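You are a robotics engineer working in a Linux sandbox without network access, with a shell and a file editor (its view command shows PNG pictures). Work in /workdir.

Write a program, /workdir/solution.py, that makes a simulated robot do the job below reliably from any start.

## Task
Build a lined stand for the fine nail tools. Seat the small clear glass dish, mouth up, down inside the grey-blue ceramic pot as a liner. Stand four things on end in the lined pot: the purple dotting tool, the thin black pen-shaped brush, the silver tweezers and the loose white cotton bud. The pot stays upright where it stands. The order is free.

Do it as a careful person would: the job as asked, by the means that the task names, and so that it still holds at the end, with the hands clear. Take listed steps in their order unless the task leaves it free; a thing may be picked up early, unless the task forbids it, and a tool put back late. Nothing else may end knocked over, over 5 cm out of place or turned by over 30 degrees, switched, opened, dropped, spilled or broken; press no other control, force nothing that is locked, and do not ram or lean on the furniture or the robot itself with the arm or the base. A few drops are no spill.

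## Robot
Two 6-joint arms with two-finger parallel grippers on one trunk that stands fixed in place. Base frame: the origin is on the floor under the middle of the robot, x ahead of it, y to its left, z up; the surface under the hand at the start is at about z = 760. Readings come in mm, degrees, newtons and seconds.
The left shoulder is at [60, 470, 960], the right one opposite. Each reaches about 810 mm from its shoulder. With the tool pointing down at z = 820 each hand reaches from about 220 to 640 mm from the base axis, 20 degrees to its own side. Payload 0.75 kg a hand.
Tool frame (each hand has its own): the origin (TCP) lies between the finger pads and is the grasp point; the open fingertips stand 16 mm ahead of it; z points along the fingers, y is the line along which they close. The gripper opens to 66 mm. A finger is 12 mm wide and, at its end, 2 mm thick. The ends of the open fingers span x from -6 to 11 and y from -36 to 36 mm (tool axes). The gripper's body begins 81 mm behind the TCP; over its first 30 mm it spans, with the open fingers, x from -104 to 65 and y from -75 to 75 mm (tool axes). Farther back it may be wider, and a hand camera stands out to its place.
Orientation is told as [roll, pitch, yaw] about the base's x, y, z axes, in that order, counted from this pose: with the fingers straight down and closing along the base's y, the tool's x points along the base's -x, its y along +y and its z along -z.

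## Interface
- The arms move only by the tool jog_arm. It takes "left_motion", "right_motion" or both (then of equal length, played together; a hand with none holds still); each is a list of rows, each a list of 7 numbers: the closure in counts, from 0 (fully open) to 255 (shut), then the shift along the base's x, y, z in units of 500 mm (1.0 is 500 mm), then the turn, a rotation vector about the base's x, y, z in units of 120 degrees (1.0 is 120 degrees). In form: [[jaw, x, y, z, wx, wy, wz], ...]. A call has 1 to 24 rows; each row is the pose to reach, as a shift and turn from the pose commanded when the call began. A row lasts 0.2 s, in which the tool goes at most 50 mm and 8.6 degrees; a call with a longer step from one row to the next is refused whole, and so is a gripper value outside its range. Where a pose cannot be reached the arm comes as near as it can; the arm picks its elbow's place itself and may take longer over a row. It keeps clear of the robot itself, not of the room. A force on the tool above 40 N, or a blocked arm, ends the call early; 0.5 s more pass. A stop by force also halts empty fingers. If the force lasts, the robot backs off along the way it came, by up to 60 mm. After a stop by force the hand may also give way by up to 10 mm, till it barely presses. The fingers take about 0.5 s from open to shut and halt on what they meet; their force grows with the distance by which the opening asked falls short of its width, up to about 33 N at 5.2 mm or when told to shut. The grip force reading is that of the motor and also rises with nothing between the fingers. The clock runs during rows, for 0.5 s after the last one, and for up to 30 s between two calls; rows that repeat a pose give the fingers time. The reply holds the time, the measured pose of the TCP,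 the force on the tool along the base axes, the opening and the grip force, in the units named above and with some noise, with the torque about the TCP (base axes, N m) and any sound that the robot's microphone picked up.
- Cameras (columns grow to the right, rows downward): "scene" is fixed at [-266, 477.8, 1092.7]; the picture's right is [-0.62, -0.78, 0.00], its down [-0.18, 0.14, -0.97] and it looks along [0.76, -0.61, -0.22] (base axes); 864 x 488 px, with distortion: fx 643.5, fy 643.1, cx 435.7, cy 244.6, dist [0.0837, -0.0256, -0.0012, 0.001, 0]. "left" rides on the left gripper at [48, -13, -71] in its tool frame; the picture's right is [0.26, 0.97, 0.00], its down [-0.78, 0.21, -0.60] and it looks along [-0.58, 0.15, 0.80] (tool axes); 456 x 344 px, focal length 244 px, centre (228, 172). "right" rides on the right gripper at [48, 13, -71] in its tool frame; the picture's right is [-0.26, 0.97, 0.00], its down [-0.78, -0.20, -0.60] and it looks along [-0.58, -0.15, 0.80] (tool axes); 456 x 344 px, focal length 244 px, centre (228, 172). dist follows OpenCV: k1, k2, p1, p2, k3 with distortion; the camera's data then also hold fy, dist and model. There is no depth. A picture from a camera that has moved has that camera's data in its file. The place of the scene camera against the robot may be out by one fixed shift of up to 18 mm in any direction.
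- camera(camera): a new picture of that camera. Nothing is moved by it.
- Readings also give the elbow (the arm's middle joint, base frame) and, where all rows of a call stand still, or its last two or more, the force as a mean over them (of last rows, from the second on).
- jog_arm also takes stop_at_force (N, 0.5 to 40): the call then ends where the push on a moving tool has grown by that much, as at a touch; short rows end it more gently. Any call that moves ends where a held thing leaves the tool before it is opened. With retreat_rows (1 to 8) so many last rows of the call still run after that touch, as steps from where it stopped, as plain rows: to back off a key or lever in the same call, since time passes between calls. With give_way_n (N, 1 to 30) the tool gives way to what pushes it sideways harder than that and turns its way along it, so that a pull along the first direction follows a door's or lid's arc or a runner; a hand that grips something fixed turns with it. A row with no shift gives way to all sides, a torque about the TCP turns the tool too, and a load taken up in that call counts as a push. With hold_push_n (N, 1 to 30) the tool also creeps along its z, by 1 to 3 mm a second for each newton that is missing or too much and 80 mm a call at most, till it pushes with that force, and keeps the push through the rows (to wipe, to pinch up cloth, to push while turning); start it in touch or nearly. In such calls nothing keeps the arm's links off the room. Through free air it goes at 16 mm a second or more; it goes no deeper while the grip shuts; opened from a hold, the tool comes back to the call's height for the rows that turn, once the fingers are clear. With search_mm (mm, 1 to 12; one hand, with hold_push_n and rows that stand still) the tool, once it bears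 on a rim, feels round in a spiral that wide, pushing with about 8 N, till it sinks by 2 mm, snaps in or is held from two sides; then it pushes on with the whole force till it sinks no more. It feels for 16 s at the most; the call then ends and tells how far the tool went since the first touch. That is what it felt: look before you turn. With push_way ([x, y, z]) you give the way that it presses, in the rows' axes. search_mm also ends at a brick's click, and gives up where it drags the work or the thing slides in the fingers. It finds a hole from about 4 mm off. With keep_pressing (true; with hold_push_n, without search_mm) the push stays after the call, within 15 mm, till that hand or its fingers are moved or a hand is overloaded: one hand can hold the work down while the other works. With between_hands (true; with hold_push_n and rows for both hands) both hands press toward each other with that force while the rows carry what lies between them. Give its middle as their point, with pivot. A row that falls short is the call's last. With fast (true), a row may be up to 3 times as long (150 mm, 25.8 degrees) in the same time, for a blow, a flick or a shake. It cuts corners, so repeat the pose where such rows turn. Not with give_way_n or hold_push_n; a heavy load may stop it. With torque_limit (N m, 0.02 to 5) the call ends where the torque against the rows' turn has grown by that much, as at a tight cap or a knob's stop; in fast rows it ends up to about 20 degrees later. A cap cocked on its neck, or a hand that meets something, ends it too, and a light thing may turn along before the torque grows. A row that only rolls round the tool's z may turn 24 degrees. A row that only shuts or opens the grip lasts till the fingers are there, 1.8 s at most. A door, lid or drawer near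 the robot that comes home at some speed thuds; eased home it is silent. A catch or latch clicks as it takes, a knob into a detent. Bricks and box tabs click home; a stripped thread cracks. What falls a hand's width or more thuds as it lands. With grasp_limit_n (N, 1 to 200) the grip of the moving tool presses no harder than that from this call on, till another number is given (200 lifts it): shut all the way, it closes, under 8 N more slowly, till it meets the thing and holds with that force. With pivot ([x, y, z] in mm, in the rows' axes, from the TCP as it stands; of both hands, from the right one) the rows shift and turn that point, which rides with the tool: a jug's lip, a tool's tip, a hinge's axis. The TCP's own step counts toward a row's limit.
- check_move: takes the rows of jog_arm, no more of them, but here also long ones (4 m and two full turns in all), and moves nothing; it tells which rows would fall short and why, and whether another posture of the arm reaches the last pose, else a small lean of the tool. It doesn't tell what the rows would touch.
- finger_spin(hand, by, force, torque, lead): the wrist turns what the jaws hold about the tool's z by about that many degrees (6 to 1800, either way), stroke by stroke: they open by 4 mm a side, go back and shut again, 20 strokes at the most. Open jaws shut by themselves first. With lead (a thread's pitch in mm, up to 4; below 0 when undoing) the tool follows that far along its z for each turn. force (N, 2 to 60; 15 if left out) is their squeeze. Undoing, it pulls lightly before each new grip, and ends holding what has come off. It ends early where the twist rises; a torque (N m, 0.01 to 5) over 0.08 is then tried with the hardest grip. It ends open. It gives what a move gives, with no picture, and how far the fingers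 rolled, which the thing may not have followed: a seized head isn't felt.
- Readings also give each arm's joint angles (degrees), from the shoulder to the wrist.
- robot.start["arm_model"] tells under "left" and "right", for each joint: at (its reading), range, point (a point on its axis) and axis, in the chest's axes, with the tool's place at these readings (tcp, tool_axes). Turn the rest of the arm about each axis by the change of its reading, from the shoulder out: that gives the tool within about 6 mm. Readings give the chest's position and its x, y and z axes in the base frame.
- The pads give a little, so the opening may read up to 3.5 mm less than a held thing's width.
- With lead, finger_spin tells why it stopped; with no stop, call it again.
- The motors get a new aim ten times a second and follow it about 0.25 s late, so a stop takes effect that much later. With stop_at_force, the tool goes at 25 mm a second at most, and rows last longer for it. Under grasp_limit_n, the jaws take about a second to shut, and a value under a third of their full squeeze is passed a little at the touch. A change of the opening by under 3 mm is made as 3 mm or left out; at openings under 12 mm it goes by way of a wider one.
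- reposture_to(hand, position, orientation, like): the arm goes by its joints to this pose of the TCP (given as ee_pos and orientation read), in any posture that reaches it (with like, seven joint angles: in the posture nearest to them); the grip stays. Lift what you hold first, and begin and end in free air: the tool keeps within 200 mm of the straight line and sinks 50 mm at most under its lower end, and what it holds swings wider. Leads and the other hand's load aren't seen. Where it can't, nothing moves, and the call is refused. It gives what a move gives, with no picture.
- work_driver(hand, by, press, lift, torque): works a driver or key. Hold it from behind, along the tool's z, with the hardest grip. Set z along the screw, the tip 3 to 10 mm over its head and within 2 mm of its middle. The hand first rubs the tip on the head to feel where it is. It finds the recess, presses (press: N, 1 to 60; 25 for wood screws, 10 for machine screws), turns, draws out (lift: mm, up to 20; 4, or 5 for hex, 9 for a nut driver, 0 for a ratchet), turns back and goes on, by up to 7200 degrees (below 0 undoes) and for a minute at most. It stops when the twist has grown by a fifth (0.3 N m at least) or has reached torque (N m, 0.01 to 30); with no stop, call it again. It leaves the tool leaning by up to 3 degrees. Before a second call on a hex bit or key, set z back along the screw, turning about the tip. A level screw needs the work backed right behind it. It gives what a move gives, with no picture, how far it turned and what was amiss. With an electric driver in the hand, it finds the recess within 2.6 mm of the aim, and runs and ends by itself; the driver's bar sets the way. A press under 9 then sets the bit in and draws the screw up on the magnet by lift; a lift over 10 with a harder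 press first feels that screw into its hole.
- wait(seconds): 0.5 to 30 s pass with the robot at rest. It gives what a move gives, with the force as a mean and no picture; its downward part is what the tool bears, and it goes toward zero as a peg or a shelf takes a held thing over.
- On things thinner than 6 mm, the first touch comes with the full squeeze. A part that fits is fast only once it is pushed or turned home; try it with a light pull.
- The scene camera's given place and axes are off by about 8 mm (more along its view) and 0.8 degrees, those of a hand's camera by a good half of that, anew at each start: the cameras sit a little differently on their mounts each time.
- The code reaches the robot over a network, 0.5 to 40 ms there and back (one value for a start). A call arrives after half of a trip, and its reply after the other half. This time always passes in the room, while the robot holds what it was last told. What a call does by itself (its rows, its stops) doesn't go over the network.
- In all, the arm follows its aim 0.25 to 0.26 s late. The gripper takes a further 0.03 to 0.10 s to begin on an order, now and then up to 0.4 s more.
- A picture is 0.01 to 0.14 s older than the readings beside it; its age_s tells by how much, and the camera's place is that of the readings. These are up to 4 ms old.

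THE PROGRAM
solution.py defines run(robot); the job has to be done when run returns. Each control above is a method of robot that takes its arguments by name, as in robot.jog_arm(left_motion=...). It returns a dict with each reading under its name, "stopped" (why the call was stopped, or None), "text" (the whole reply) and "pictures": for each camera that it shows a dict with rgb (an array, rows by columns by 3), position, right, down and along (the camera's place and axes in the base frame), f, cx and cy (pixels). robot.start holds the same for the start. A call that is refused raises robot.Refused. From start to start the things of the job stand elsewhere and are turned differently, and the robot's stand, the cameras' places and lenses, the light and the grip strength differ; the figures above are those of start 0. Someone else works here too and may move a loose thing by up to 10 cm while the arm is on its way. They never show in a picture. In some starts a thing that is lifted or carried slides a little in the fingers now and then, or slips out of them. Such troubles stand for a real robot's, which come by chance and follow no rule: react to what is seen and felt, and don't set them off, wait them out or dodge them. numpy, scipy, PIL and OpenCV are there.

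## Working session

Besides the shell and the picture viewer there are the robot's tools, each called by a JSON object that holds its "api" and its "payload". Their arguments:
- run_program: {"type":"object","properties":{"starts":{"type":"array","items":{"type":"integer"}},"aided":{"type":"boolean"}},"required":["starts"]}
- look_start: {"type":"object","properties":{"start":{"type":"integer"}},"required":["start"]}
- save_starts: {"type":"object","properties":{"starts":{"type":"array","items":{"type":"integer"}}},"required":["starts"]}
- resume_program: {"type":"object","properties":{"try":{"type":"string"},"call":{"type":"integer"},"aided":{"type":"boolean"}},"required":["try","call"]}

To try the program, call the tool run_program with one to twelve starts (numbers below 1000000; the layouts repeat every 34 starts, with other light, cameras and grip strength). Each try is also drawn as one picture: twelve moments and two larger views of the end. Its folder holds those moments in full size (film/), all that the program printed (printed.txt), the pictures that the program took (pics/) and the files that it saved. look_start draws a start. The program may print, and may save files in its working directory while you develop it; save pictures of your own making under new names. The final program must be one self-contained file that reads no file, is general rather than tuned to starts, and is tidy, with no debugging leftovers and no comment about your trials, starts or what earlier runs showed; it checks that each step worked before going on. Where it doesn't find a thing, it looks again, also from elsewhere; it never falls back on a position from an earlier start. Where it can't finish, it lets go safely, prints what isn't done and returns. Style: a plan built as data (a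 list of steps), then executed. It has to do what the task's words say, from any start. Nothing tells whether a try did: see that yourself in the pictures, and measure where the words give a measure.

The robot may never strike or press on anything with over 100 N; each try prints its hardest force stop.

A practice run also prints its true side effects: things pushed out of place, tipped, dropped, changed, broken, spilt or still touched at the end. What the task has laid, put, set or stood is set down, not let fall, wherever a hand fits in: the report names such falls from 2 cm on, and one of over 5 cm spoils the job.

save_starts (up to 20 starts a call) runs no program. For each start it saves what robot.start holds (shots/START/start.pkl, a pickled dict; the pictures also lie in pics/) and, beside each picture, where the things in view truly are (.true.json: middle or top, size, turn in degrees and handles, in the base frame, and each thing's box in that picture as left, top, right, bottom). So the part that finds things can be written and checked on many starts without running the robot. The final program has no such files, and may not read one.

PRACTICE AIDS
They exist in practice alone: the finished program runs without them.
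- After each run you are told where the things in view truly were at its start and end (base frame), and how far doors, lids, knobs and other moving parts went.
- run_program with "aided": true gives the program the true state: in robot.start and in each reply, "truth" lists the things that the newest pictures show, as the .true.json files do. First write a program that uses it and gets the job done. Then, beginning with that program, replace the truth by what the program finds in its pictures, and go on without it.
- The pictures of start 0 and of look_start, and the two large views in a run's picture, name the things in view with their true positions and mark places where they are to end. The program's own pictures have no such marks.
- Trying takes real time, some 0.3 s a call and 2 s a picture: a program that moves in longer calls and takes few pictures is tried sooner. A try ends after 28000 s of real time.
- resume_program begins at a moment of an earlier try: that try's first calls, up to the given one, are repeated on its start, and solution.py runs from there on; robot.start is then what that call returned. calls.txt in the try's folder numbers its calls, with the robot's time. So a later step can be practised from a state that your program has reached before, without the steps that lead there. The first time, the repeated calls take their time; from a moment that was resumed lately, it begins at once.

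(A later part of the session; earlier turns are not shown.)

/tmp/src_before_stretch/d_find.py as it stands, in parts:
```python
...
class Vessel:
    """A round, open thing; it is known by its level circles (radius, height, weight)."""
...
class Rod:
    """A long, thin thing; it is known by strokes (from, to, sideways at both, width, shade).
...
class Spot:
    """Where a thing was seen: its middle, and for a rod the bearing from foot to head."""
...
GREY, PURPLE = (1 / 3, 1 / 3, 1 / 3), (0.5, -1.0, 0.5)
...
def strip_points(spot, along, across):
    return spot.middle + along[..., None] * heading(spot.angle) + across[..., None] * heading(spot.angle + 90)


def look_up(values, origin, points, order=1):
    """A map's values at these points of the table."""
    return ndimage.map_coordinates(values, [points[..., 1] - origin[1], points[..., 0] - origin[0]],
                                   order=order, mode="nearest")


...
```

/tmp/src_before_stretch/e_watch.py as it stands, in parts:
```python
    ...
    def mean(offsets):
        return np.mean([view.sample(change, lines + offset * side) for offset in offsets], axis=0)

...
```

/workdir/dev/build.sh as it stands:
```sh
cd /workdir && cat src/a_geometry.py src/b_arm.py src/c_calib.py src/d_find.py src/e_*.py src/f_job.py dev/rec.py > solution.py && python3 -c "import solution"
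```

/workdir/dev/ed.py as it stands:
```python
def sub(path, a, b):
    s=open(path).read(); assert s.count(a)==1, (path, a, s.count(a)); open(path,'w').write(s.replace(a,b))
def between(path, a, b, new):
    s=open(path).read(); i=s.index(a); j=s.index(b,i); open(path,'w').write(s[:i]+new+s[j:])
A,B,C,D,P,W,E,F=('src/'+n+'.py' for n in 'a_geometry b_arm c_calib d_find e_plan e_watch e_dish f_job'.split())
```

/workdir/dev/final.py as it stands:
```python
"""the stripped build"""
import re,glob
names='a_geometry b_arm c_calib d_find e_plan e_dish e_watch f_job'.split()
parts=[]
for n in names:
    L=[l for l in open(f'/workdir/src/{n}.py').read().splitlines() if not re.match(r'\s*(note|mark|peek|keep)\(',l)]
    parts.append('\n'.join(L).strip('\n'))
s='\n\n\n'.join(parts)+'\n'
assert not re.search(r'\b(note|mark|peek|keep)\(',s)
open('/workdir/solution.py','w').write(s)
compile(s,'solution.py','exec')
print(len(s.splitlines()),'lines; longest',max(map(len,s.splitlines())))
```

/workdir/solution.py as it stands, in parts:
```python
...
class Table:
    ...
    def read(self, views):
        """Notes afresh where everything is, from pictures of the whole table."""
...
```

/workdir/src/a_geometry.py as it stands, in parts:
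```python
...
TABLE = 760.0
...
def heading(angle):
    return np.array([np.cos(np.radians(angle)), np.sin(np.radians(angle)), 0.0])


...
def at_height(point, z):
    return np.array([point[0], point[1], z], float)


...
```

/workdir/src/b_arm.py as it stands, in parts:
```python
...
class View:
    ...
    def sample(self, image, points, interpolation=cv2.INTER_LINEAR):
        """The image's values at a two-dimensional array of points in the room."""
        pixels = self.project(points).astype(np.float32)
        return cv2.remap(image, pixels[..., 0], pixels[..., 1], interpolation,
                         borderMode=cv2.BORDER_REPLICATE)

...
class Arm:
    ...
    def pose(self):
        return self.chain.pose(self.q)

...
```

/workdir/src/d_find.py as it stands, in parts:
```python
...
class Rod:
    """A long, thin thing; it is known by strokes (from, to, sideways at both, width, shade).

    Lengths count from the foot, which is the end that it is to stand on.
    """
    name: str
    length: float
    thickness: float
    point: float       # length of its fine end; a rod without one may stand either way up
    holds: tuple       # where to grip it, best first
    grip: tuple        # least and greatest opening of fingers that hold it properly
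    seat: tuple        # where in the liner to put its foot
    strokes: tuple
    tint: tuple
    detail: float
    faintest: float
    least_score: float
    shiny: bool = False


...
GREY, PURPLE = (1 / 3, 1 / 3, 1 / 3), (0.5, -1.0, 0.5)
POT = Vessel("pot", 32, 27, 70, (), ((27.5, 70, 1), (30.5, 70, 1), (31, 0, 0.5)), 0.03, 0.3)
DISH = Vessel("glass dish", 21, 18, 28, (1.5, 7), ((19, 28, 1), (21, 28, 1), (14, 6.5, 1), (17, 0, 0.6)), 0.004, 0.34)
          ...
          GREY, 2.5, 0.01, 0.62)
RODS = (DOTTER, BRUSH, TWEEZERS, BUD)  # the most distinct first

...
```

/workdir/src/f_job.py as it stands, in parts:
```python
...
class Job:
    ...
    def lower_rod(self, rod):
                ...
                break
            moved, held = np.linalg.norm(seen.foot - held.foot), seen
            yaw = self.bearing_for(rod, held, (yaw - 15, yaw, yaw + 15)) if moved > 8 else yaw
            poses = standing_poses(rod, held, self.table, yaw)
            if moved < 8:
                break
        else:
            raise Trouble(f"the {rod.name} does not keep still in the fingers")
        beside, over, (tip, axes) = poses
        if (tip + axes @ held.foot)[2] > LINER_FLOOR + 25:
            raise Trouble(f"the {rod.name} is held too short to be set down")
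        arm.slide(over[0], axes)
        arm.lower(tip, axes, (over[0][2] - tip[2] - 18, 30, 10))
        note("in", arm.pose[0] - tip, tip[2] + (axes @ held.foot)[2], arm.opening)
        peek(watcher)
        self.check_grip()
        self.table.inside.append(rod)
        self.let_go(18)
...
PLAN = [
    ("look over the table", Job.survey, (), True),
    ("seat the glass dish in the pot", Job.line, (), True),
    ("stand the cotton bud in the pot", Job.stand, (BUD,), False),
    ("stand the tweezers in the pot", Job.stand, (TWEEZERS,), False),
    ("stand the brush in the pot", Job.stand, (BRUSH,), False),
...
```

```bash
cd /workdir && cat > dev/lint.py <<'EOF'
import ast,sys,collections
s=open('solution.py').read(); t=ast.parse(s)
loads=collections.Counter(n.id for n in ast.walk(t) if isinstance(n,ast.Name) and isinstance(n.ctx,ast.Load))
attrs=collections.Counter(n.attr for n in ast.walk(t) if isinstance(n,ast.Attribute) and isinstance(n.ctx,ast.Load))
for n in t.body:
    if isinstance(n,(ast.Import,ast.ImportFrom)):
        for a in n.names:
            if not loads[a.asname or a.name]: print('unused import',a.name)
    elif isinstance(n,(ast.FunctionDef,ast.ClassDef)):
        if not loads[n.name]: print('unused',n.name)
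    elif isinstance(n,ast.Assign):
        for x in ast.walk(n.targets[0]):
            if isinstance(x,ast.Name) and not loads[x.id]: print('unused',x.id)
for c in ast.walk(t):
    if isinstance(c,ast.ClassDef):
        for f in c.body:
            nm=f.name if isinstance(f,ast.FunctionDef) else f.target.id if isinstance(f,ast.AnnAssign) else f.targets[0].id if isinstance(f,ast.Assign) else None
            if nm and not nm.startswith('__') and not attrs[nm]: print('unused member',c.name,nm)
    if isinstance(c,ast.Attribute) and isinstance(c.ctx,ast.Store) and not attrs[c.attr]: print('attr never read',c.attr,c.lineno)
    if isinstance(c,ast.FunctionDef):
        L={n.id for n in ast.walk(c) if isinstance(n,ast.Name) and isinstance(n.ctx,ast.Load)}
        for n in ast.walk(c):
            if isinstance(n,ast.Name) and isinstance(n.ctx,ast.Store) and n.id not in L and n.id!='_': print('unused local',c.name,n.id,n.lineno)
        for a in c.args.args:
            if a.arg not in L and a.arg!='self': print('unused arg',c.name,a.arg)
for i,l in enumerate(s.splitlines(),1):
    if len(l)>120: print(i,l)
EOF
python3 dev/lint.py; grep -n "{.*name}" solution.py | cut -c1-150
```

```text
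unused run
unused local lower_rod beside 1570
338                 raise (FellShort if by_friction else Trouble)(f"the {self.name} arm was stopped: {self.reply['stopped']}")
597 DOTTER = Rod("dotting tool", 125, 7, 31, (76, 68, 84, 60, 50), (4, 9), (-5, 2), ((0, 94, 0, 7, 1),), PURPLE, 6, 0.03, 0.6)
716     strip = look_up(contrast.mean(axis=2), origin, strip_points(spot, *np.meshgrid(np.arange(-100, 101), np.arange(-10, 11))))
721     return Spot(spot.middle + (middle - 100) * heading(spot.angle), spot.angle + 180 * (foot.mean() > head.mean()), spot.score)
742         return ndimage.map_coordinates(values, [pose[1] + s * along + c * across, pose[0] + c * along - s * across], order=1)
755         choices.append((pointed - fit.fun, Spot(at_height(origin + fit.x[:2], TABLE + rod.thickness / 2), fit.x[2], float(-fit.fun))))
911             return (np.hypot(np.maximum(sideways, 0), np.maximum(above, 0)) + np.clip(np.maximum(sideways, above), -4, 0)).min()
1177             agreement = agreement - np.sum(weight * (view.sample(edges, points) @ [1, 1j] * course.conj() / course).real, axis=1)
1195     leans = [np.zeros(3)] + [tilt * heading(angle) for tilt in (14, 22, 30, 38, 46, 56, 70, 82) for angle in range(0, 360, 15)]
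338:                raise (FellShort if by_friction else Trouble)(f"the {self.name} arm was stopped: {self.reply['stopped']}")
341:                raise FellShort(f"the {self.name} arm fell short of its aim")
368:        raise Trouble(f"the {self.name} hand cannot be brought to {np.round(tip)}")
430:        raise Trouble(f"the {self.name} hand cannot reach {np.round(tip)}")
1095:        raise Trouble(f"no hand can reach the {thing.name}")
1149:        raise Trouble(f"the {arm.name} camera cannot be brought to look at {np.round(target)}")
1330:                raise Trouble(f"the {arm.name} fingertips are not where the camera should show them")
1344:                raise Trouble(f"the {thing.name} was not found")
1360:        raise Trouble(f"the {thing.name} could not be made out")
1369:            raise Trouble(f"the {self.grasp.thing.name} has slipped out of the fingers")
1389:            raise Trouble(f"the fingers did not close on the {thing.name} as they should")
1414:        raise Trouble(f"no hand can take the {thing.name} to the pot")
1456:            raise Trouble(f"the {thing.name} is on the table, not in the pot")
1457:        print(f"The {thing.name} is hard to see in the pot, but it is nowhere on the table.")
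1561:                    raise Trouble(f"the {rod.name} is not to be seen in the fingers")
1569:            raise Trouble(f"the {rod.name} does not keep still in the fingers")
1572:            raise Trouble(f"the {rod.name} is held too short to be set down")
1588:            raise Trouble(f"the {rod.name} cannot be brought upright over the pot")
```

```bash
cd /workdir && python3 - <<'EOF'
exec(open('dev/ed.py').read())
sub(B,'''                raise (FellShort if by_friction else Trouble)(f"the {self.name} arm was stopped: {self.reply['stopped']}")
''','''                kind = FellShort if by_friction else Trouble
                raise kind(f"the {self.name} arm was stopped: {self.reply['stopped']}")
''')
between(D,'POT = Vessel(','RODS = (','''POT = Vessel("pot", radius=32, bore=27, height=70, grip=(),
             circles=((27.5, 70, 1), (30.5, 70, 1), (31, 0, 0.5)), faintest_edge=0.03, least_score=0.3)
DISH = Vessel("glass dish", radius=21, bore=18, height=28, grip=(1.5, 7),
              circles=((19, 28, 1), (21, 28, 1), (14, 6.5, 1), (17, 0, 0.6)), faintest_edge=0.004, least_score=0.34)
DOTTER = Rod("dotting tool", length=125, thickness=7, point=31, holds=(76, 68, 84, 60, 50), grip=(4, 9), seat=(-5, 2),
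             strokes=((0, 94, 0, 7, 1),), tint=PURPLE, detail=6, faintest=0.03, least_score=0.6)
BRUSH = Rod("brush", length=125, thickness=7, point=31, holds=(76, 68, 84, 60, 50), grip=(4, 9), seat=(0, -5),
            strokes=((0, 94, 0, 7, -1.1), (0, 105, 0, 14, -0.22), (94, 125, 0, 3, -0.3)),
            tint=GREY, detail=6, faintest=0.1, least_score=0.6)
TWEEZERS = Rod("pair of tweezers", length=110, thickness=9, point=0, holds=(65, 59, 71, 53), grip=(-1, 10), seat=(3, 4),
               strokes=((0, 110, 4.3, 2.5, -0.22), (0, 110, -4.3, 2.5, -0.22), (40, 85, 0, 4, -0.3),
                        (0, 105, 0, 11, -0.15)),
               tint=GREY, detail=7, faintest=0.02, least_score=0.52, shiny=True)
BUD = Rod("cotton bud", length=74, thickness=4, point=0, holds=(56, 50), grip=(-1, 5), seat=(7, 0),
          strokes=((0, 74, 0, 9, -0.16), (1, 73, 0, 2.2, 0.22), (2, 13, 0, 4, 0.17), (61, 72, 0, 4, 0.17)),
          tint=GREY, detail=2.5, faintest=0.01, least_score=0.62)
''')
sub(D,'''    tint: tuple
    detail: float
    faintest: float
''','''    tint: tuple        # the mix of colours in which it stands out
    detail: float      # the size of what counts in its picture
    faintest: float    # the contrast below which a picture counts as blank
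''')
sub(D,'''    strip = look_up(contrast.mean(axis=2), origin, strip_points(spot, *np.meshgrid(np.arange(-100, 101), np.arange(-10, 11))))
    strip = ndimage.uniform_filter1d(strip, 5, axis=1)
''','''    points = strip_points(spot, *np.meshgrid(np.arange(-100, 101), np.arange(-10, 11)))
    strip = ndimage.uniform_filter1d(look_up(contrast.mean(axis=2), origin, points), 5, axis=1)
''')
sub(D,'''    return Spot(spot.middle + (middle - 100) * heading(spot.angle), spot.angle + 180 * (foot.mean() > head.mean()), spot.score)
''','''    angle = spot.angle + 180 * (foot.mean() > head.mean())
    return Spot(spot.middle + (middle - 100) * heading(spot.angle), angle, spot.score)
''')
sub(D,'''        return ndimage.map_coordinates(values, [pose[1] + s * along + c * across, pose[0] + c * along - s * across], order=1)
''','''        cells = [pose[1] + s * along + c * across, pose[0] + c * along - s * across]
        return ndimage.map_coordinates(values, cells, order=1)
''')
sub(D,'''        choices.append((pointed - fit.fun, Spot(at_height(origin + fit.x[:2], TABLE + rod.thickness / 2), fit.x[2], float(-fit.fun))))
''','''        middle = at_height(origin + fit.x[:2], TABLE + rod.thickness / 2)
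        choices.append((pointed - fit.fun, Spot(middle, fit.x[2], float(-fit.fun))))
''')
sub(P,'''            return (np.hypot(np.maximum(sideways, 0), np.maximum(above, 0)) + np.clip(np.maximum(sideways, above), -4, 0)).min()
''','''            overlap = np.clip(np.maximum(sideways, above), -4, 0)
            return (np.hypot(np.maximum(sideways, 0), np.maximum(above, 0)) + overlap).min()
''')
sub(E,'''            agreement = agreement - np.sum(weight * (view.sample(edges, points) @ [1, 1j] * course.conj() / course).real, axis=1)
''','''            crossing = (view.sample(edges, points) @ [1, 1j] * course.conj() / course).real
            agreement = agreement - np.sum(weight * crossing, axis=1)
''')
sub(E,'''    leans = [np.zeros(3)] + [tilt * heading(angle) for tilt in (14, 22, 30, 38, 46, 56, 70, 82) for angle in range(0, 360, 15)]
''','''    tilts = (14, 22, 30, 38, 46, 56, 70, 82)
    leans = [np.zeros(3)] + [tilt * heading(angle) for tilt in tilts for angle in range(0, 360, 15)]
''')
sub(F,'        beside, over, (tip, axes) = poses\n','        _, over, (tip, axes) = poses\n')
s=open(A).read()
open(A,'w').write('''"""Builds a lined stand: seats the glass dish in the pot, then stands four nail tools in it.

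The hand cameras first tour the table.  Their pictures calibrate both arms and show where the
things lie.  Each thing is then looked at from close by, picked up, measured in the fingers and
lowered into the pot while the other hand's camera watches.  The steps are listed in PLAN.
"""
'''+s)
EOF
python3 dev/final.py; python3 dev/lint.py; sh dev/build.sh
```

```text
1653 lines; longest 120
unused run
```

{"api": "run_program", "payload": {"starts": [72,53,54,55,56,57,58,59,60,61,62,63], "aided": true}}

```text
start 72: the program ran to its end; ended at 422 s after 264 calls; force stops 0; side effects: none; picture: runs/020_start72/film.png
truly, at the start (base frame, mm): glass dish middle [433.0, -162.0, 774.0], turned 62.0 degrees; tool pot middle [554.0, -11.0, 795.0], turned -150.0 degrees; dotting tool middle [483.0, 57.0, 764.0], turned -90.0 degrees; clean-up brush middle [440.0, 67.0, 764.0], turned -90.0 degrees; decal tweezers middle [339.0, -190.0, 765.0], turned -94.0 degrees; cotton bud middle [440.0, -90.0, 762.0], turned 0.0 degrees; tweezers arm middle [344.0, -184.0, 764.0], turned to -0.0 degrees (shut 0.0, open 4.0); practice nail on the grey stand middle [633.0, 115.0, 778.0], turned -78.0 degrees; polish brush cap middle [655.0, -255.0, 798.0], turned -115.0 degrees; practice nail on the white stand middle [640.0, 170.0, 778.0], turned -95.0 degrees; polish brush cap middle [665.0, -315.0, 798.0], turned -101.0 degrees; blue stamping polish middle [655.0, -255.0, 783.0], turned -115.0 degrees; silver stamping polish middle [655.0, -165.0, 785.0], turned -80.0 degrees; polish brush cap middle [670.0, -380.0, 798.0], turned -59.0 degrees; white stamping polish middle [665.0, -315.0, 783.0], turned -101.0 degrees; practice nail on the pink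 stand middle [650.0, 255.0, 777.0], turned -86.0 degrees
truly, at the end (base frame, mm): tool pot middle [553.0, -11.0, 795.0], turned -150.0 degrees; dotting tool middle [576.0, -3.0, 833.0], turned -18.0 degrees; clean-up brush middle [576.0, -21.0, 834.0], turned -45.0 degrees; decal tweezers middle [573.0, -13.0, 823.0], turned 8.0 degrees; polish brush cap middle [670.0, -380.0, 798.0], turned -59.0 degrees; polish brush cap middle [665.0, -315.0, 798.0], turned -101.0 degrees; polish brush cap middle [655.0, -255.0, 798.0], turned -115.0 degrees
truly, parts that move: tweezers arm turns from 0 (shut) to 4 (open) degrees: -0 at the start, -0 to 4.2 on the way, -0 at the end; jelly stamper head slides from 0 (shut) to 4 (open) mm: -0 at the start, -0 to -0 on the way, -0 at the end
Done: the lined pot holds all four things.

start 53: the program ran to its end; ended at 409 s after 257 calls; force stops 0; side effects: none; picture: runs/020_start53/film.png
truly, at the start (base frame, mm): glass dish middle [478.0, -191.0, 774.0], turned 121.0 degrees; tool pot middle [484.0, -18.0, 795.0], turned 34.0 degrees; dotting tool middle [433.0, 107.0, 764.0], turned -90.0 degrees; clean-up brush middle [390.0, 117.0, 764.0], turned -90.0 degrees; decal tweezers middle [376.0, -208.0, 765.0], turned -44.0 degrees; cotton bud middle [390.0, -40.0, 762.0], turned 0.0 degrees; tweezers arm middle [375.0, -200.0, 764.0], turned to -0.0 degrees (shut 0.0, open 4.0); polish brush cap middle [605.0, -205.0, 798.0], turned -115.0 degrees; practice nail on the grey stand middle [583.0, 165.0, 778.0], turned -78.0 degrees; polish brush cap middle [615.0, -265.0, 798.0], turned -101.0 degrees; blue stamping polish middle [605.0, -205.0, 783.0], turned -115.0 degrees; silver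 stamping polish middle [605.0, -115.0, 785.0], turned -80.0 degrees; practice nail on the white stand middle [590.0, 220.0, 778.0], turned -95.0 degrees
truly, at the end (base frame, mm): tool pot middle [484.0, -18.0, 795.0], turned 34.0 degrees; dotting tool middle [498.0, -22.0, 833.0], turned -24.0 degrees; clean-up brush middle [506.0, -23.0, 833.0], turned -35.0 degrees; decal tweezers middle [504.0, -15.0, 823.0], turned -14.0 degrees; cotton bud middle [503.0, -22.0, 808.0], turned 28.0 degrees; polish brush cap middle [620.0, -330.0, 798.0], turned -59.0 degrees; polish brush cap middle [615.0, -265.0, 798.0], turned -101.0 degrees; gel polish bottle middle [620.0, -330.0, 783.0], turned -59.0 degrees; polish brush cap middle [605.0, -205.0, 798.0], turned -115.0 degrees; white stamping polish middle [615.0, -265.0, 783.0], turned -101.0 degrees
truly, parts that move: tweezers arm turns from 0 (shut) to 4 (open) degrees: -0 at the start, -0 to 4.2 on the way, -0 at the end; jelly stamper head slides from 0 (shut) to 4 (open) mm: -0 at the start, -0 to -0 on the way, -0 at the end; sticky roll turns from 0 (shut) to 360 (open) degrees: -0 at the start, -0 to -0 on the way, -0 at the end
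Done: the lined pot holds all four things.

start 54: the program ran to its end; ended at 413 s after 256 calls; force stops 0; side effects: none; picture: runs/020_start54/film.png
truly, at the start (base frame, mm): glass dish middle [450.0, -94.0, 774.0], turned -136.0 degrees; tool pot middle [501.0, 3.0, 795.0], turned 23.0 degrees; dotting tool middle [433.0, 57.0, 764.0], turned -90.0 degrees; clean-up brush middle [390.0, 67.0, 764.0], turned -90.0 degrees; decal tweezers middle [346.0, -137.0, 765.0], turned 130.0 degrees; cotton bud middle [390.0, -90.0, 762.0], turned 0.0 degrees; tweezers arm middle [346.0, -146.0, 764.0], turned to -0.0 degrees (shut 0.0, open 4.0); polish brush cap middle [605.0, -255.0, 798.0], turned -115.0 degrees; silver stamping polish middle [605.0, -165.0, 785.0], turned -80.0 degrees; polish brush cap middle [615.0, -315.0, 798.0], turned -101.0 degrees; blue stamping polish middle [605.0, -255.0, 783.0], turned -115.0 degrees; white stamping polish middle [615.0, -315.0, 783.0], turned -101.0 degrees; polish brush cap middle [620.0, -380.0, 798.0], turned -59.0 degrees; polish brush cap middle [675.0, -260.0, 798.0], turned -87.0 degrees; gel polish bottle middle [620.0, -380.0, 783.0], turned -59.0 degrees; polish brush cap middle [685.0, -320.0, 798.0], turned -73.0 degrees
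truly, at the end (base frame, mm): tool pot middle [501.0, 3.0, 795.0], turned 23.0 degrees; dotting tool middle [521.0, 14.0, 831.0], turned -58.0 degrees; clean-up brush middle [518.0, -14.0, 833.0], turned -25.0 degrees; decal tweezers middle [522.0, -3.0, 822.0], turned -54.0 degrees; cotton bud middle [518.0, -1.0, 809.0], turned 64.0 degrees; polish brush cap middle [620.0, -380.0, 798.0], turned -59.0 degrees; polish brush cap middle [615.0, -315.0, 798.0], turned -101.0 degrees; polish brush cap middle [605.0, -255.0, 798.0], turned -115.0 degrees; gel polish bottle middle [620.0, -380.0, 783.0], turned -59.0 degrees; white stamping polish middle [615.0, -315.0, 783.0], turned -101.0 degrees; blue stamping polish middle [605.0, -255.0, 783.0], turned -115.0 degrees; practice nail on the yellow stand middle [605.0, 315.0, 777.0], turned -68.0 degrees; polish brush cap middle [685.0, -320.0, 798.0], turned -73.0 degrees; practice nail on the pink stand middle [600.0, 255.0, 777.0], turned -86.0 degrees
truly, parts that move: tweezers arm turns from 0 (shut) to 4 (open) degrees: -0 at the start, -0 to 4.2 on the way, -0 at the end; jelly stamper head slides from 0 (shut) to 4 (open) mm: -0 at the start, -0 to -0 on the way, -0 at the end; sticky roll turns from 0 (shut) to 360 (open) degrees: -0 at the start, -0 to -0 on the way, -0 at the end; dispenser lid turns from 0 (shut) to 125 (open) degrees: 0 at the start, 0 to 0 on the way, 0 at the end
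Done: the lined pot holds all four things.

start 55: the program ran to its end; ended at 429 s after 257 calls; force stops 0; side effects: none; picture: runs/020_start55/film.png
truly, at the start (base frame, mm): glass dish middle [458.0, -15.0, 774.0], turned -11.0 degrees; tool pot middle [488.0, 72.0, 795.0], turned -176.0 degrees; dotting tool middle [433.0, 107.0, 764.0], turned -90.0 degrees; clean-up brush middle [390.0, 117.0, 764.0], turned -90.0 degrees; decal tweezers middle [407.0, -147.0, 765.0], turned -1.0 degrees; cotton bud middle [390.0, -40.0, 762.0], turned 0.0 degrees; tweezers arm middle [401.0, -142.0, 764.0], turned to -0.0 degrees (shut 0.0, open 4.0); practice nail on the grey stand middle [583.0, 165.0, 778.0], turned -78.0 degrees; practice nail on the white stand middle [590.0, 220.0, 778.0], turned -95.0 degrees; practice nail on the pink stand middle [600.0, 305.0, 777.0], turned -86.0 degrees; practice nail on the black stand middle [650.0, 225.0, 778.0], turned -104.0 degrees; polish brush cap middle [605.0, -205.0, 798.0], turned -115.0 degrees; practice nail on the yellow stand middle [605.0, 365.0, 777.0], turned -68.0 degrees; silver stamping polish middle [605.0, -115.0, 785.0], turned -80.0 degrees; polish brush cap middle [691.0, 35.0, 770.0], turned 32.0 degrees
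truly, at the end (base frame, mm): tool pot middle [488.0, 72.0, 795.0], turned -171.0 degrees; dotting tool middle [505.0, 68.0, 830.0], turned 3.0 degrees; polish brush cap middle [620.0, -330.0, 798.0], turned -59.0 degrees; polish brush cap middle [615.0, -265.0, 798.0], turned -101.0 degrees; gel polish bottle middle [620.0, -330.0, 783.0], turned -59.0 degrees; polish brush cap middle [605.0, -205.0, 798.0], turned -115.0 degrees; white stamping polish middle [615.0, -265.0, 783.0], turned -101.0 degrees; blue stamping polish middle [605.0, -205.0, 783.0], turned -115.0 degrees
truly, parts that move: tweezers arm turns from 0 (shut) to 4 (open) degrees: -0 at the start, -0 to 4.2 on the way, -0 at the end; jelly stamper head slides from 0 (shut) to 4 (open) mm: -0 at the start, -0 to -0 on the way, -0 at the end; sticky roll turns from 0 (shut) to 360 (open) degrees: -0 at the start, -0 to -0 on the way, -0 at the end
Done: the lined pot holds all four things.

start 56: the program ran to its end; ended at 444 s after 263 calls; force stops 0; side effects: none; picture: runs/020_start56/film.png
truly, at the start (base frame, mm): glass dish middle [446.0, -42.0, 774.0], turned -18.0 degrees; tool pot middle [493.0, 105.0, 795.0], turned 87.0 degrees; dotting tool middle [433.0, 107.0, 764.0], turned -90.0 degrees; clean-up brush middle [390.0, 117.0, 764.0], turned -90.0 degrees; decal tweezers middle [359.0, -127.0, 765.0], turned -132.0 degrees; cotton bud middle [390.0, -40.0, 762.0], turned 0.0 degrees; tweezers arm middle [367.0, -126.0, 764.0], turned to -0.0 degrees (shut 0.0, open 4.0); polish brush cap middle [605.0, -205.0, 798.0], turned -115.0 degrees; silver stamping polish middle [605.0, -115.0, 785.0], turned -80.0 degrees; practice nail on the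 grey stand middle [583.0, 165.0, 778.0], turned -78.0 degrees; blue stamping polish middle [605.0, -205.0, 783.0], turned -115.0 degrees; polish brush cap middle [615.0, -265.0, 798.0], turned -101.0 degrees; practice nail on the white stand middle [590.0, 220.0, 778.0], turned -95.0 degrees; white stamping polish middle [615.0, -265.0, 783.0], turned -101.0 degrees; polish brush cap middle [675.0, -210.0, 798.0], turned -87.0 degrees; practice nail on the pink stand middle [600.0, 305.0, 777.0], turned -86.0 degrees
truly, at the end (base frame, mm): glass dish middle [492.0, 101.0, 780.0], turned 138.0 degrees; tool pot middle [494.0, 106.0, 795.0], turned 87.0 degrees; dotting tool middle [500.0, 104.0, 834.0], turned 17.0 degrees; clean-up brush middle [516.0, 97.0, 833.0], turned -25.0 degrees; decal tweezers middle [507.0, 113.0, 820.0], turned -153.0 degrees; polish brush cap middle [620.0, -330.0, 798.0], turned -59.0 degrees; polish brush cap middle [615.0, -265.0, 798.0], turned -101.0 degrees; practice nail on the yellow stand middle [605.0, 365.0, 777.0], turned -68.0 degrees; gel polish bottle middle [620.0, -330.0, 783.0], turned -59.0 degrees; practice nail on the pink stand middle [600.0, 305.0, 777.0], turned -86.0 degrees; tweezers arm middle [512.0, 110.0, 825.0], turned to -0.0 degrees (shut 0.0, open 4.0); polish brush cap middle [605.0, -205.0, 798.0], turned -115.0 degrees; white stamping polish middle [615.0, -265.0, 783.0], turned -101.0 degrees; practice nail on the white stand middle [590.0, 220.0, 778.0], turned -95.0 degrees
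truly, parts that move: tweezers arm turns from 0 (shut) to 4 (open) degrees: -0 at the start, -0 to 4.2 on the way, -0 at the end; jelly stamper head slides from 0 (shut) to 4 (open) mm: -0 at the start, -0 to -0 on the way, -0 at the end; sticky roll turns from 0 (shut) to 360 (open) degrees: -0 at the start, -0 to -0 on the way, -0 at the end
Done: the lined pot holds all four things.

start 57: the program ran to its end; ended at 428 s after 258 calls; force stops 0; side effects: none; picture: runs/020_start57/film.png
truly, at the start (base frame, mm): glass dish middle [464.0, -49.0, 774.0], turned 106.0 degrees; tool pot middle [503.0, 53.0, 795.0], turned 103.0 degrees; dotting tool middle [433.0, 107.0, 764.0], turned -90.0 degrees; clean-up brush middle [390.0, 117.0, 764.0], turned -90.0 degrees; decal tweezers middle [534.0, -236.0, 765.0], turned -63.0 degrees; cotton bud middle [390.0, -40.0, 762.0], turned 0.0 degrees; tweezers arm middle [536.0, -228.0, 764.0], turned to -0.0 degrees (shut 0.0, open 4.0); polish brush cap middle [605.0, -205.0, 798.0], turned -115.0 degrees; polish brush cap middle [615.0, -265.0, 798.0], turned -101.0 degrees; practice nail on the grey stand middle [583.0, 165.0, 778.0], turned -78.0 degrees; blue stamping polish middle [605.0, -205.0, 783.0], turned -115.0 degrees; polish brush cap middle [620.0, -330.0, 798.0], turned -59.0 degrees; practice nail on the white stand middle [590.0, 220.0, 778.0], turned -95.0 degrees; silver stamping polish middle [605.0, -115.0, 785.0], turned -80.0 degrees; white stamping polish middle [615.0, -265.0, 783.0], turned -101.0 degrees; polish brush cap middle [675.0, -210.0, 798.0], turned -87.0 degrees
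truly, at the end (base frame, mm): tool pot middle [503.0, 52.0, 795.0], turned 104.0 degrees; dotting tool middle [522.0, 64.0, 828.0], turned -28.0 degrees; clean-up brush middle [525.0, 44.0, 830.0], turned 44.0 degrees; decal tweezers middle [521.0, 51.0, 820.0], turned 15.0 degrees; polish brush cap middle [620.0, -330.0, 798.0], turned -59.0 degrees; polish brush cap middle [615.0, -265.0, 798.0], turned -101.0 degrees; practice nail on the yellow stand middle [605.0, 365.0, 777.0], turned -68.0 degrees; gel polish bottle middle [620.0, -330.0, 783.0], turned -59.0 degrees; polish brush cap middle [605.0, -205.0, 798.0], turned -115.0 degrees; white stamping polish middle [615.0, -265.0, 783.0], turned -101.0 degrees; practice nail on the white stand middle [590.0, 220.0, 778.0], turned -95.0 degrees
truly, parts that move: tweezers arm turns from 0 (shut) to 4 (open) degrees: -0 at the start, -0 to 4.2 on the way, -0 at the end; jelly stamper head slides from 0 (shut) to 4 (open) mm: -0 at the start, -0 to -0 on the way, -0 at the end; sticky roll turns from 0 (shut) to 360 (open) degrees: -0 at the start, -0 to -0 on the way, -0 at the end
Done: the lined pot holds all four things.

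start 58: the program ran to its end; ended at 438 s after 267 calls; force stops 0; side effects: none; picture: runs/020_start58/film.png
truly, at the start (base frame, mm): glass dish middle [306.0, -52.0, 774.0], turned 91.0 degrees; tool pot middle [433.0, 113.0, 795.0], turned 3.0 degrees; dotting tool middle [383.0, 157.0, 764.0], turned -90.0 degrees; clean-up brush middle [340.0, 168.0, 764.0], turned -90.0 degrees; decal tweezers middle [429.0, -99.0, 765.0], turned -76.0 degrees; cotton bud middle [340.0, 10.0, 762.0], turned 0.0 degrees; tweezers arm middle [432.0, -92.0, 764.0], turned to -0.0 degrees (shut 0.0, open 4.0); polish brush cap middle [555.0, -155.0, 798.0], turned -115.0 degrees; polish brush cap middle [565.0, -215.0, 798.0], turned -101.0 degrees; blue stamping polish middle [555.0, -155.0, 783.0], turned -115.0 degrees; silver stamping polish middle [555.0, -65.0, 785.0], turned -80.0 degrees; white stamping polish middle [565.0, -215.0, 783.0], turned -101.0 degrees; polish brush cap middle [570.0, -280.0, 798.0], turned -59.0 degrees; polish brush cap middle [625.0, -160.0, 798.0], turned -87.0 degrees; gel polish bottle middle [570.0, -280.0, 783.0], turned -59.0 degrees; polish brush cap middle [635.0, -220.0, 798.0], turned -73.0 degrees
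truly, at the end (base frame, mm): tool pot middle [433.0, 113.0, 795.0], turned 3.0 degrees; dotting tool middle [447.0, 113.0, 830.0], turned -7.0 degrees; clean-up brush middle [453.0, 106.0, 828.0], turned 14.0 degrees; polish brush cap middle [570.0, -280.0, 798.0], turned -59.0 degrees; practice nail on the yellow stand middle [555.0, 415.0, 777.0], turned -68.0 degrees; practice nail on the pink stand middle [550.0, 355.0, 777.0], turned -86.0 degrees; polish brush cap middle [565.0, -215.0, 798.0], turned -101.0 degrees; practice nail on the white stand middle [540.0, 270.0, 778.0], turned -95.0 degrees; gel polish bottle middle [570.0, -280.0, 783.0], turned -59.0 degrees; tweezers arm middle [448.0, 119.0, 817.0], turned to -0.0 degrees (shut 0.0, open 4.0); practice nail on the grey stand middle [533.0, 215.0, 778.0], turned -78.0 degrees; polish brush cap middle [555.0, -155.0, 798.0], turned -115.0 degrees; practice nail on the green stand middle [610.0, 355.0, 777.0], turned -77.0 degrees; practice nail on the purple stand middle [622.0, 418.0, 777.0], turned -98.0 degrees; practice nail on the black stand middle [600.0, 275.0, 778.0], turned -104.0 degrees; polish brush cap middle [635.0, -220.0, 798.0], turned -73.0 degrees
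truly, parts that move: tweezers arm turns from 0 (shut) to 4 (open) degrees: -0 at the start, -0 to 4.2 on the way, -0 at the end; jelly stamper head slides from 0 (shut) to 4 (open) mm: -0 at the start, -0 to -0 on the way, -0 at the end
Done: the lined pot holds all four things.

start 59: the program ran to its end; ended at 436 s after 264 calls; force stops 0; side effects: none; picture: runs/020_start59/film.png
truly, at the start (base frame, mm): glass dish middle [381.0, -3.0, 774.0], turned -44.0 degrees; tool pot middle [462.0, 109.0, 795.0], turned 110.0 degrees; dotting tool middle [383.0, 157.0, 764.0], turned -90.0 degrees; clean-up brush middle [340.0, 168.0, 764.0], turned -90.0 degrees; decal tweezers middle [367.0, -166.0, 765.0], turned -80.0 degrees; cotton bud middle [340.0, 10.0, 762.0], turned 0.0 degrees; tweezers arm middle [371.0, -159.0, 764.0], turned to -0.0 degrees (shut 0.0, open 4.0); polish brush cap middle [555.0, -155.0, 798.0], turned -115.0 degrees; silver stamping polish middle [555.0, -65.0, 785.0], turned -80.0 degrees; polish brush cap middle [565.0, -215.0, 798.0], turned -101.0 degrees; blue stamping polish middle [555.0, -155.0, 783.0], turned -115.0 degrees; practice nail on the grey stand middle [533.0, 215.0, 778.0], turned -78.0 degrees; practice nail on the white stand middle [540.0, 270.0, 778.0], turned -95.0 degrees; white stamping polish middle [565.0, -215.0, 783.0], turned -101.0 degrees; polish brush cap middle [625.0, -160.0, 798.0], turned -87.0 degrees; practice nail on the pink stand middle [550.0, 355.0, 777.0], turned -86.0 degrees
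truly, at the end (base frame, mm): tool pot middle [462.0, 109.0, 795.0], turned 110.0 degrees; dotting tool middle [477.0, 108.0, 830.0], turned -7.0 degrees; clean-up brush middle [483.0, 102.0, 828.0], turned -66.0 degrees; practice nail on the yellow stand middle [555.0, 415.0, 777.0], turned -68.0 degrees; practice nail on the pink stand middle [550.0, 355.0, 777.0], turned -86.0 degrees; polish brush cap middle [570.0, -280.0, 798.0], turned -59.0 degrees; practice nail on the white stand middle [540.0, 270.0, 778.0], turned -95.0 degrees; gel polish bottle middle [570.0, -280.0, 783.0], turned -59.0 degrees; polish brush cap middle [565.0, -215.0, 798.0], turned -101.0 degrees; practice nail on the grey stand middle [533.0, 215.0, 778.0], turned -78.0 degrees; tweezers arm middle [475.0, 117.0, 816.0], turned to -0.0 degrees (shut 0.0, open 4.0); practice nail on the green stand middle [610.0, 355.0, 777.0], turned -77.0 degrees; practice nail on the purple stand middle [622.0, 418.0, 777.0], turned -98.0 degrees; white stamping polish middle [565.0, -215.0, 783.0], turned -101.0 degrees; practice nail on the black stand middle [600.0, 275.0, 778.0], turned -104.0 degrees; polish brush cap middle [555.0, -155.0, 798.0], turned -115.0 degrees
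truly, parts that move: tweezers arm turns from 0 (shut) to 4 (open) degrees: -0 at the start, -0 to 4.2 on the way, -0 at the end; jelly stamper head slides from 0 (shut) to 4 (open) mm: -0 at the start, -0 to -0 on the way, -0 at the end
Done: the lined pot holds all four things.

start 60: the program ran to its end; ended at 440 s after 269 calls; force stops 0; side effects: none; picture: runs/020_start60/film.png
truly, at the start (base frame, mm): glass dish middle [443.0, -24.0, 774.0], turned 3.0 degrees; tool pot middle [451.0, 90.0, 795.0], turned -25.0 degrees; dotting tool middle [383.0, 57.0, 764.0], turned -90.0 degrees; clean-up brush middle [340.0, 67.0, 764.0], turned -90.0 degrees; decal tweezers middle [394.0, -179.0, 765.0], turned -35.0 degrees; cotton bud middle [340.0, -90.0, 762.0], turned 0.0 degrees; tweezers arm middle [391.0, -172.0, 764.0], turned to -0.0 degrees (shut 0.0, open 4.0); practice nail on the grey stand middle [533.0, 115.0, 778.0], turned -78.0 degrees; practice nail on the white stand middle [540.0, 170.0, 778.0], turned -95.0 degrees; polish brush cap middle [555.0, -255.0, 798.0], turned -115.0 degrees; silver stamping polish middle [555.0, -165.0, 785.0], turned -80.0 degrees; practice nail on the pink stand middle [550.0, 255.0, 777.0], turned -86.0 degrees; practice nail on the black stand middle [600.0, 175.0, 778.0], turned -104.0 degrees; blue stamping polish middle [555.0, -255.0, 783.0], turned -115.0 degrees; polish brush cap middle [565.0, -315.0, 798.0], turned -101.0 degrees; practice nail on the yellow stand middle [555.0, 315.0, 777.0], turned -68.0 degrees
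truly, at the end (base frame, mm): glass dish middle [451.0, 83.0, 780.0], turned 91.0 degrees; tool pot middle [451.0, 88.0, 795.0], turned -29.0 degrees; dotting tool middle [473.0, 86.0, 828.0], turned 24.0 degrees; clean-up brush middle [471.0, 75.0, 833.0], turned -10.0 degrees; decal tweezers middle [470.0, 91.0, 822.0], turned 3.0 degrees; cotton bud middle [465.0, 82.0, 810.0], turned -70.0 degrees; polish brush cap middle [570.0, -380.0, 798.0], turned -59.0 degrees; polish brush cap middle [565.0, -315.0, 798.0], turned -101.0 degrees; polish brush cap middle [555.0, -255.0, 798.0], turned -115.0 degrees; gel polish bottle middle [570.0, -380.0, 783.0], turned -59.0 degrees; white stamping polish middle [565.0, -315.0, 783.0], turned -101.0 degrees; practice nail on the yellow stand middle [555.0, 315.0, 777.0], turned -68.0 degrees; blue stamping polish middle [555.0, -255.0, 783.0], turned -115.0 degrees; practice nail on the pink stand middle [550.0, 255.0, 777.0], turned -86.0 degrees; polish brush cap middle [635.0, -320.0, 798.0], turned -73.0 degrees; polish brush cap middle [625.0, -260.0, 798.0], turned -87.0 degrees
truly, parts that move: tweezers arm turns from 0 (shut) to 4 (open) degrees: -0 at the start, -0 to 4.2 on the way, -0 at the end; jelly stamper head slides from 0 (shut) to 4 (open) mm: -0 at the start, -0 to -0 on the way, -0 at the end; sticky roll turns from 0 (shut) to 360 (open) degrees: -0 at the start, -0 to -0 on the way, -0 at the end
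Done: the lined pot holds all four things.

start 61: the program ran to its end; ended at 555 s after 334 calls; force stops 0; side effects: none; picture: runs/020_start61/film.png
truly, at the start (base frame, mm): glass dish middle [462.0, -174.0, 774.0], turned 130.0 degrees; tool pot middle [514.0, 60.0, 795.0], turned -78.0 degrees; dotting tool middle [433.0, 107.0, 764.0], turned -90.0 degrees; clean-up brush middle [390.0, 118.0, 764.0], turned -90.0 degrees; decal tweezers middle [338.0, -141.0, 765.0], turned 146.0 degrees; cotton bud middle [390.0, -40.0, 762.0], turned 0.0 degrees; tweezers arm middle [340.0, -149.0, 764.0], turned to -0.0 degrees (shut 0.0, open 4.0); polish brush cap middle [605.0, -205.0, 798.0], turned -115.0 degrees; polish brush cap middle [615.0, -265.0, 798.0], turned -101.0 degrees; blue stamping polish middle [605.0, -205.0, 783.0], turned -115.0 degrees; silver stamping polish middle [605.0, -115.0, 785.0], turned -80.0 degrees; polish brush cap middle [620.0, -330.0, 798.0], turned -59.0 degrees; practice nail on the grey stand middle [583.0, 165.0, 778.0], turned -78.0 degrees; white stamping polish middle [615.0, -265.0, 783.0], turned -101.0 degrees
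truly, at the end (base frame, mm): tool pot middle [516.0, 60.0, 795.0], turned -81.0 degrees; dotting tool middle [529.0, 62.0, 834.0], turned 11.0 degrees; clean-up brush middle [538.0, 50.0, 834.0], turned 17.0 degrees; decal tweezers middle [537.0, 59.0, 824.0], turned -22.0 degrees; polish brush cap middle [620.0, -330.0, 798.0], turned -59.0 degrees; polish brush cap middle [615.0, -265.0, 798.0], turned -101.0 degrees; gel polish bottle middle [620.0, -330.0, 783.0], turned -59.0 degrees; practice nail on the pink stand middle [600.0, 305.0, 777.0], turned -86.0 degrees; polish brush cap middle [605.0, -205.0, 798.0], turned -115.0 degrees; white stamping polish middle [615.0, -265.0, 783.0], turned -101.0 degrees; practice nail on the white stand middle [590.0, 220.0, 778.0], turned -95.0 degrees; blue stamping polish middle [605.0, -205.0, 783.0], turned -115.0 degrees
truly, parts that move: tweezers arm turns from 0 (shut) to 4 (open) degrees: -0 at the start, -0 to 4.2 on the way, -0 at the end; jelly stamper head slides from 0 (shut) to 4 (open) mm: -0 at the start, -0 to -0 on the way, -0 at the end; sticky roll turns from 0 (shut) to 360 (open) degrees: -0 at the start, -0 to -0 on the way, -0 at the end
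Done: the lined pot holds all four things.

start 62: the program ran to its end; ended at 1049 s after 618 calls; force stops 0; side effects: none; picture: runs/020_start62/film.png
truly, at the start (base frame, mm): glass dish middle [344.0, -88.0, 774.0], turned 120.0 degrees; tool pot middle [467.0, 112.0, 795.0], turned 80.0 degrees; dotting tool middle [383.0, 157.0, 764.0], turned -90.0 degrees; clean-up brush middle [340.0, 168.0, 764.0], turned -90.0 degrees; decal tweezers middle [484.0, -111.0, 765.0], turned 77.0 degrees; cotton bud middle [340.0, 10.0, 762.0], turned 0.0 degrees; tweezers arm middle [477.0, -116.0, 764.0], turned to -0.0 degrees (shut 0.0, open 4.0); polish brush cap middle [555.0, -155.0, 798.0], turned -115.0 degrees; polish brush cap middle [565.0, -215.0, 798.0], turned -101.0 degrees; blue stamping polish middle [555.0, -155.0, 783.0], turned -115.0 degrees; silver stamping polish middle [555.0, -65.0, 785.0], turned -80.0 degrees; white stamping polish middle [565.0, -215.0, 783.0], turned -101.0 degrees; polish brush cap middle [570.0, -280.0, 798.0], turned -59.0 degrees; polish brush cap middle [625.0, -160.0, 798.0], turned -87.0 degrees; practice nail on the grey stand middle [533.0, 215.0, 778.0], turned -78.0 degrees; practice nail on the white stand middle [540.0, 270.0, 778.0], turned -95.0 degrees
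truly, at the end (base frame, mm): tool pot middle [466.0, 111.0, 795.0], turned 81.0 degrees; dotting tool middle [478.0, 110.0, 834.0], turned 0.0 degrees; clean-up brush middle [487.0, 98.0, 833.0], turned 12.0 degrees; decal tweezers middle [481.0, 120.0, 822.0], turned -127.0 degrees; cotton bud middle [486.0, 106.0, 809.0], turned 31.0 degrees; polish brush cap middle [570.0, -280.0, 798.0], turned -59.0 degrees; polish brush cap middle [565.0, -215.0, 798.0], turned -101.0 degrees; gel polish bottle middle [570.0, -280.0, 783.0], turned -59.0 degrees; tweezers arm middle [487.0, 119.0, 827.0], turned to -0.0 degrees (shut 0.0, open 4.0); white stamping polish middle [565.0, -215.0, 783.0], turned -101.0 degrees; polish brush cap middle [555.0, -155.0, 798.0], turned -115.0 degrees; polish brush cap middle [635.0, -220.0, 798.0], turned -73.0 degrees; blue stamping polish middle [555.0, -155.0, 783.0], turned -115.0 degrees
truly, parts that move: tweezers arm turns from 0 (shut) to 4 (open) degrees: -0 at the start, -0 to 4.2 on the way, -0 at the end; jelly stamper head slides from 0 (shut) to 4 (open) mm: -0 at the start, -0 to -0 on the way, -0 at the end; sticky roll turns from 0 (shut) to 360 (open) degrees: -0 at the start, -0 to -0 on the way, -0 at the end
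Trouble: the pair of tweezers could not be made out
Trouble: the pair of tweezers could not be made out
Done: the lined pot holds all four things.

start 63: the program ran to its end; ended at 461 s after 285 calls; force stops 0; side effects: none; picture: runs/020_start63/film.png
truly, at the start (base frame, mm): glass dish middle [423.0, -146.0, 774.0], turned 152.0 degrees; tool pot middle [486.0, 106.0, 795.0], turned 9.0 degrees; dotting tool middle [433.0, 107.0, 764.0], turned -90.0 degrees; clean-up brush middle [390.0, 117.0, 764.0], turned -90.0 degrees; decal tweezers middle [494.0, -153.0, 765.0], turned -93.0 degrees; cotton bud middle [390.0, -40.0, 762.0], turned 0.0 degrees; tweezers arm middle [500.0, -147.0, 764.0], turned to -0.0 degrees (shut 0.0, open 4.0); polish brush cap middle [605.0, -205.0, 798.0], turned -115.0 degrees; polish brush cap middle [615.0, -265.0, 798.0], turned -101.0 degrees; blue stamping polish middle [605.0, -205.0, 783.0], turned -115.0 degrees; silver stamping polish middle [605.0, -115.0, 785.0], turned -80.0 degrees; white stamping polish middle [615.0, -265.0, 783.0], turned -101.0 degrees; polish brush cap middle [620.0, -330.0, 798.0], turned -59.0 degrees; polish brush cap middle [675.0, -210.0, 798.0], turned -87.0 degrees; gel polish bottle middle [620.0, -330.0, 783.0], turned -59.0 degrees; practice nail on the grey stand middle [583.0, 165.0, 778.0], turned -78.0 degrees
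truly, at the end (base frame, mm): glass dish middle [482.0, 103.0, 780.0], turned -21.0 degrees; tool pot middle [486.0, 106.0, 795.0], turned 9.0 degrees; dotting tool middle [497.0, 123.0, 827.0], turned 17.0 degrees; clean-up brush middle [497.0, 111.0, 832.0], turned -13.0 degrees; decal tweezers middle [497.0, 117.0, 820.0], turned -133.0 degrees; cotton bud middle [503.0, 102.0, 807.0], turned -60.0 degrees; polish brush cap middle [620.0, -330.0, 798.0], turned -59.0 degrees; polish brush cap middle [615.0, -265.0, 798.0], turned -101.0 degrees; gel polish bottle middle [620.0, -330.0, 783.0], turned -59.0 degrees; practice nail on the yellow stand middle [605.0, 365.0, 777.0], turned -68.0 degrees; polish brush cap middle [605.0, -205.0, 798.0], turned -115.0 degrees; tweezers arm middle [503.0, 116.0, 825.0], turned to -0.0 degrees (shut 0.0, open 4.0); practice nail on the pink stand middle [600.0, 305.0, 777.0], turned -86.0 degrees; white stamping polish middle [615.0, -265.0, 783.0], turned -101.0 degrees; blue stamping polish middle [605.0, -205.0, 783.0], turned -115.0 degrees; practice nail on the white stand middle [590.0, 220.0, 778.0], turned -95.0 degrees
truly, parts that move: tweezers arm turns from 0 (shut) to 4 (open) degrees: -0 at the start, -0 to 4.2 on the way, -0 at the end; jelly stamper head slides from 0 (shut) to 4 (open) mm: -0 at the start, -0 to -0 on the way, -0 at the end; sticky roll turns from 0 (shut) to 360 (open) degrees: -0 at the start, -0 to -0 on the way, -0 at the end
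Done: the lined pot holds all four things.
```

```bash
cd /workdir; python3 dev/sm.py runs/020_* | grep -E "start|END|<<|SEARCH|GONE" | cut -c1-260; grep -n -A60 "plan pair" runs/020_start62/log.txt | grep -E "plan|seen|GONE|pair|Trouble|down|grip" | head -50 | cut -c1-150
```

```text
020_start53 sv .54,.52,.94,.85,.78,.84 
  END pot0 gl2,780/0 co19,808/20 de20,823/67 cl23,833/159 do15,833/160
020_start54 sv .55,.43,.94,.87,.74,.82 
  END pot0 gl5,780/0 co17,809/28 de22,822/91 cl24,833/159 do23,831/154
020_start55 sv .52,.40,.94,.85,.79,.85 
  END pot0 gl1,780/0 co20,808/161 de20,821/75 cl22,829/151 do17,830/152
020_start56 sv .53,.43,.95,.86,.75,.85 
  END pot1 gl5,780/0 co19,808/161 de15,820/57 cl24,833/159 do6,834/162
020_start57 sv .52,.42,.95,.85,.69,.85 
  END pot1 gl2,780/0 co19,808/161 de18,820/56 cl23,830/153 do22,828/149
020_start58 sv .54,.45,.95,.85,.81,.81 
  END pot0 gl4,780/0 co15,807/156 de19,822/62 cl21,828/148 do14,830/152
020_start59 sv .53,.56,.95,.89,.84,.81 
  END pot0 gl5,780/0 co17,808/159 de18,821/59 cl22,828/148 do15,830/152
020_start60 sv .53,.45,.95,.88,.76,.80 
  END pot2 gl5,780/0 co15,810/152 de19,822/60 cl24,833/160 do22,828/148
020_start61 sv .46,.56,.95,.90,.76,.81 
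  #165 pai R4 s0.71/3 GONE SEARCH 
  END pot2 gl5,780/0 co18,809/157 de21,824/75 cl24,834/162 do13,834/162
020_start62 sv .51,.48,.95,.86,.66,.83 
  #144 pai R0 s0.64/34 SEARCH 
  #189 pai R5 s0.66/16 SEARCH 
  #234 pai R5 s0.65/26 SEARCH 
  #279 pai R0 s0.65/30 <<Trouble: the pair of tweezers could not be made out>> SEARCH 
  #324 pai R0 s0.64/22 SEARCH 
  #368 pai R5 s0.65/27 SEARCH 
  #413 pai R0 s0.64/11 SEARCH 
  #458 pai R5 s0.65/18 <<Trouble: the pair of tweezers could not be made out>> SEARCH 
  END pot1 gl6,780/0 co21,809/16 de17,822/62 cl25,833/160 do12,834/162
020_start63 sv .53,.54,.95,.85,.82,.81 
  END pot0 gl5,780/0 co17,807/158 de16,820/57 cl12,832/156 do20,827/146
020_start72 sv .52,.54,.94,.87,.79,.84 
  END pot1 gl4,780/0 co19,808/20 de20,823/63 cl25,834/164 do24,833/160
26:#144 plan pair of tweezers right 0.00 True [10.0, 0.0, 1.9] [0.34, 0.0, -0.94] 23
27-#149 seen 0.64 34.21
32-#189 pair of tweezers [484.5, -131.4, 764.5] 0.62
33:#189 plan pair of tweezers right 5.00 True [-10.0, 0.0, 1.9] [0.34, 0.0, -0.94] 23
34-#194 seen 0.66 16.30
39-#234 pair of tweezers [481.8, -139.0, 764.5] 0.64
40:#234 plan pair of tweezers right 5.00 True [-10.0, 0.0, 1.9] [0.34, 0.0, -0.94] 23
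41-#239 seen 0.65 25.83
46-#279 pair of tweezers [474.8, -163.8, 764.5] 0.63
47:#279 plan pair of tweezers right 0.00 True [10.0, 0.0, 1.9] [0.34, 0.0, -0.94] 23
48-#284 seen 0.65 30.08
49-Trouble: the pair of tweezers could not be made out
54-#324 pair of tweezers [479.3, -150.7, 764.5] 0.64
55:#324 plan pair of tweezers right 0.00 True [10.0, 0.0, 1.9] [0.34, 0.0, -0.94] 23
56-#328 seen 0.64 22.22
61-#368 pair of tweezers [480.5, -142.9, 764.5] 0.63
62:#368 plan pair of tweezers right 5.00 True [-10.0, 0.0, 1.9] [0.34, 0.0, -0.94] 23
63-#373 seen 0.65 26.56
68-#413 pair of tweezers [474.2, -165.7, 764.5] 0.62
69:#413 plan pair of tweezers right 0.00 True [10.0, 0.0, 1.9] [0.34, 0.0, -0.94] 23
70-#418 seen 0.64 10.53
75-#458 pair of tweezers [484.5, -131.5, 764.5] 0.62
76:#458 plan pair of tweezers right 5.00 True [-10.0, 0.0, 1.9] [0.34, 0.0, -0.94] 23
77-#462 seen 0.65 17.62
78-Trouble: the pair of tweezers could not be made out
83-#502 pair of tweezers [486.6, -121.8, 764.5] 0.62
84:#502 plan pair of tweezers right 5.93 True [-10.0, 0.0, 1.9] [0.34, 0.0, -0.94] 23
85-#507 seen 0.64 7.95
86-#515 down [0.28, 0.92, 0.74] [-3.6, -2.7, 4.3]
87-#516 gripped 0.00 32.70 [1.1, 0.6, 0.7] [-8.6, -6.6, 12.1]
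92-#540 plan brush left 0.00 True [13.5, 0.0, 1.9] [0.34, 0.0, -0.94] 21
93-#546 seen 0.80 1.18
94-#554 down [1.9, -1.4, 1.0] [-5.0, 3.2, 6.2]
95-#555 gripped 6.90 33.00 [2.6, -1.5, 1.0] [-2.4, 1.8, 3.5]
100-#579 plan dotting tool left 0.00 True [13.5, 0.0, 1.9] [0.34, 0.0, -0.94] 21
101-#584 seen 0.95 1.03
102-#592 down [4.0, -0.5, 1.6] [-11.9, 7.7, 4.5]
103-#593 gripped 6.90 32.80 [5.2, -0.7, 1.5] [-3.7, 3.5, 4.8]
```

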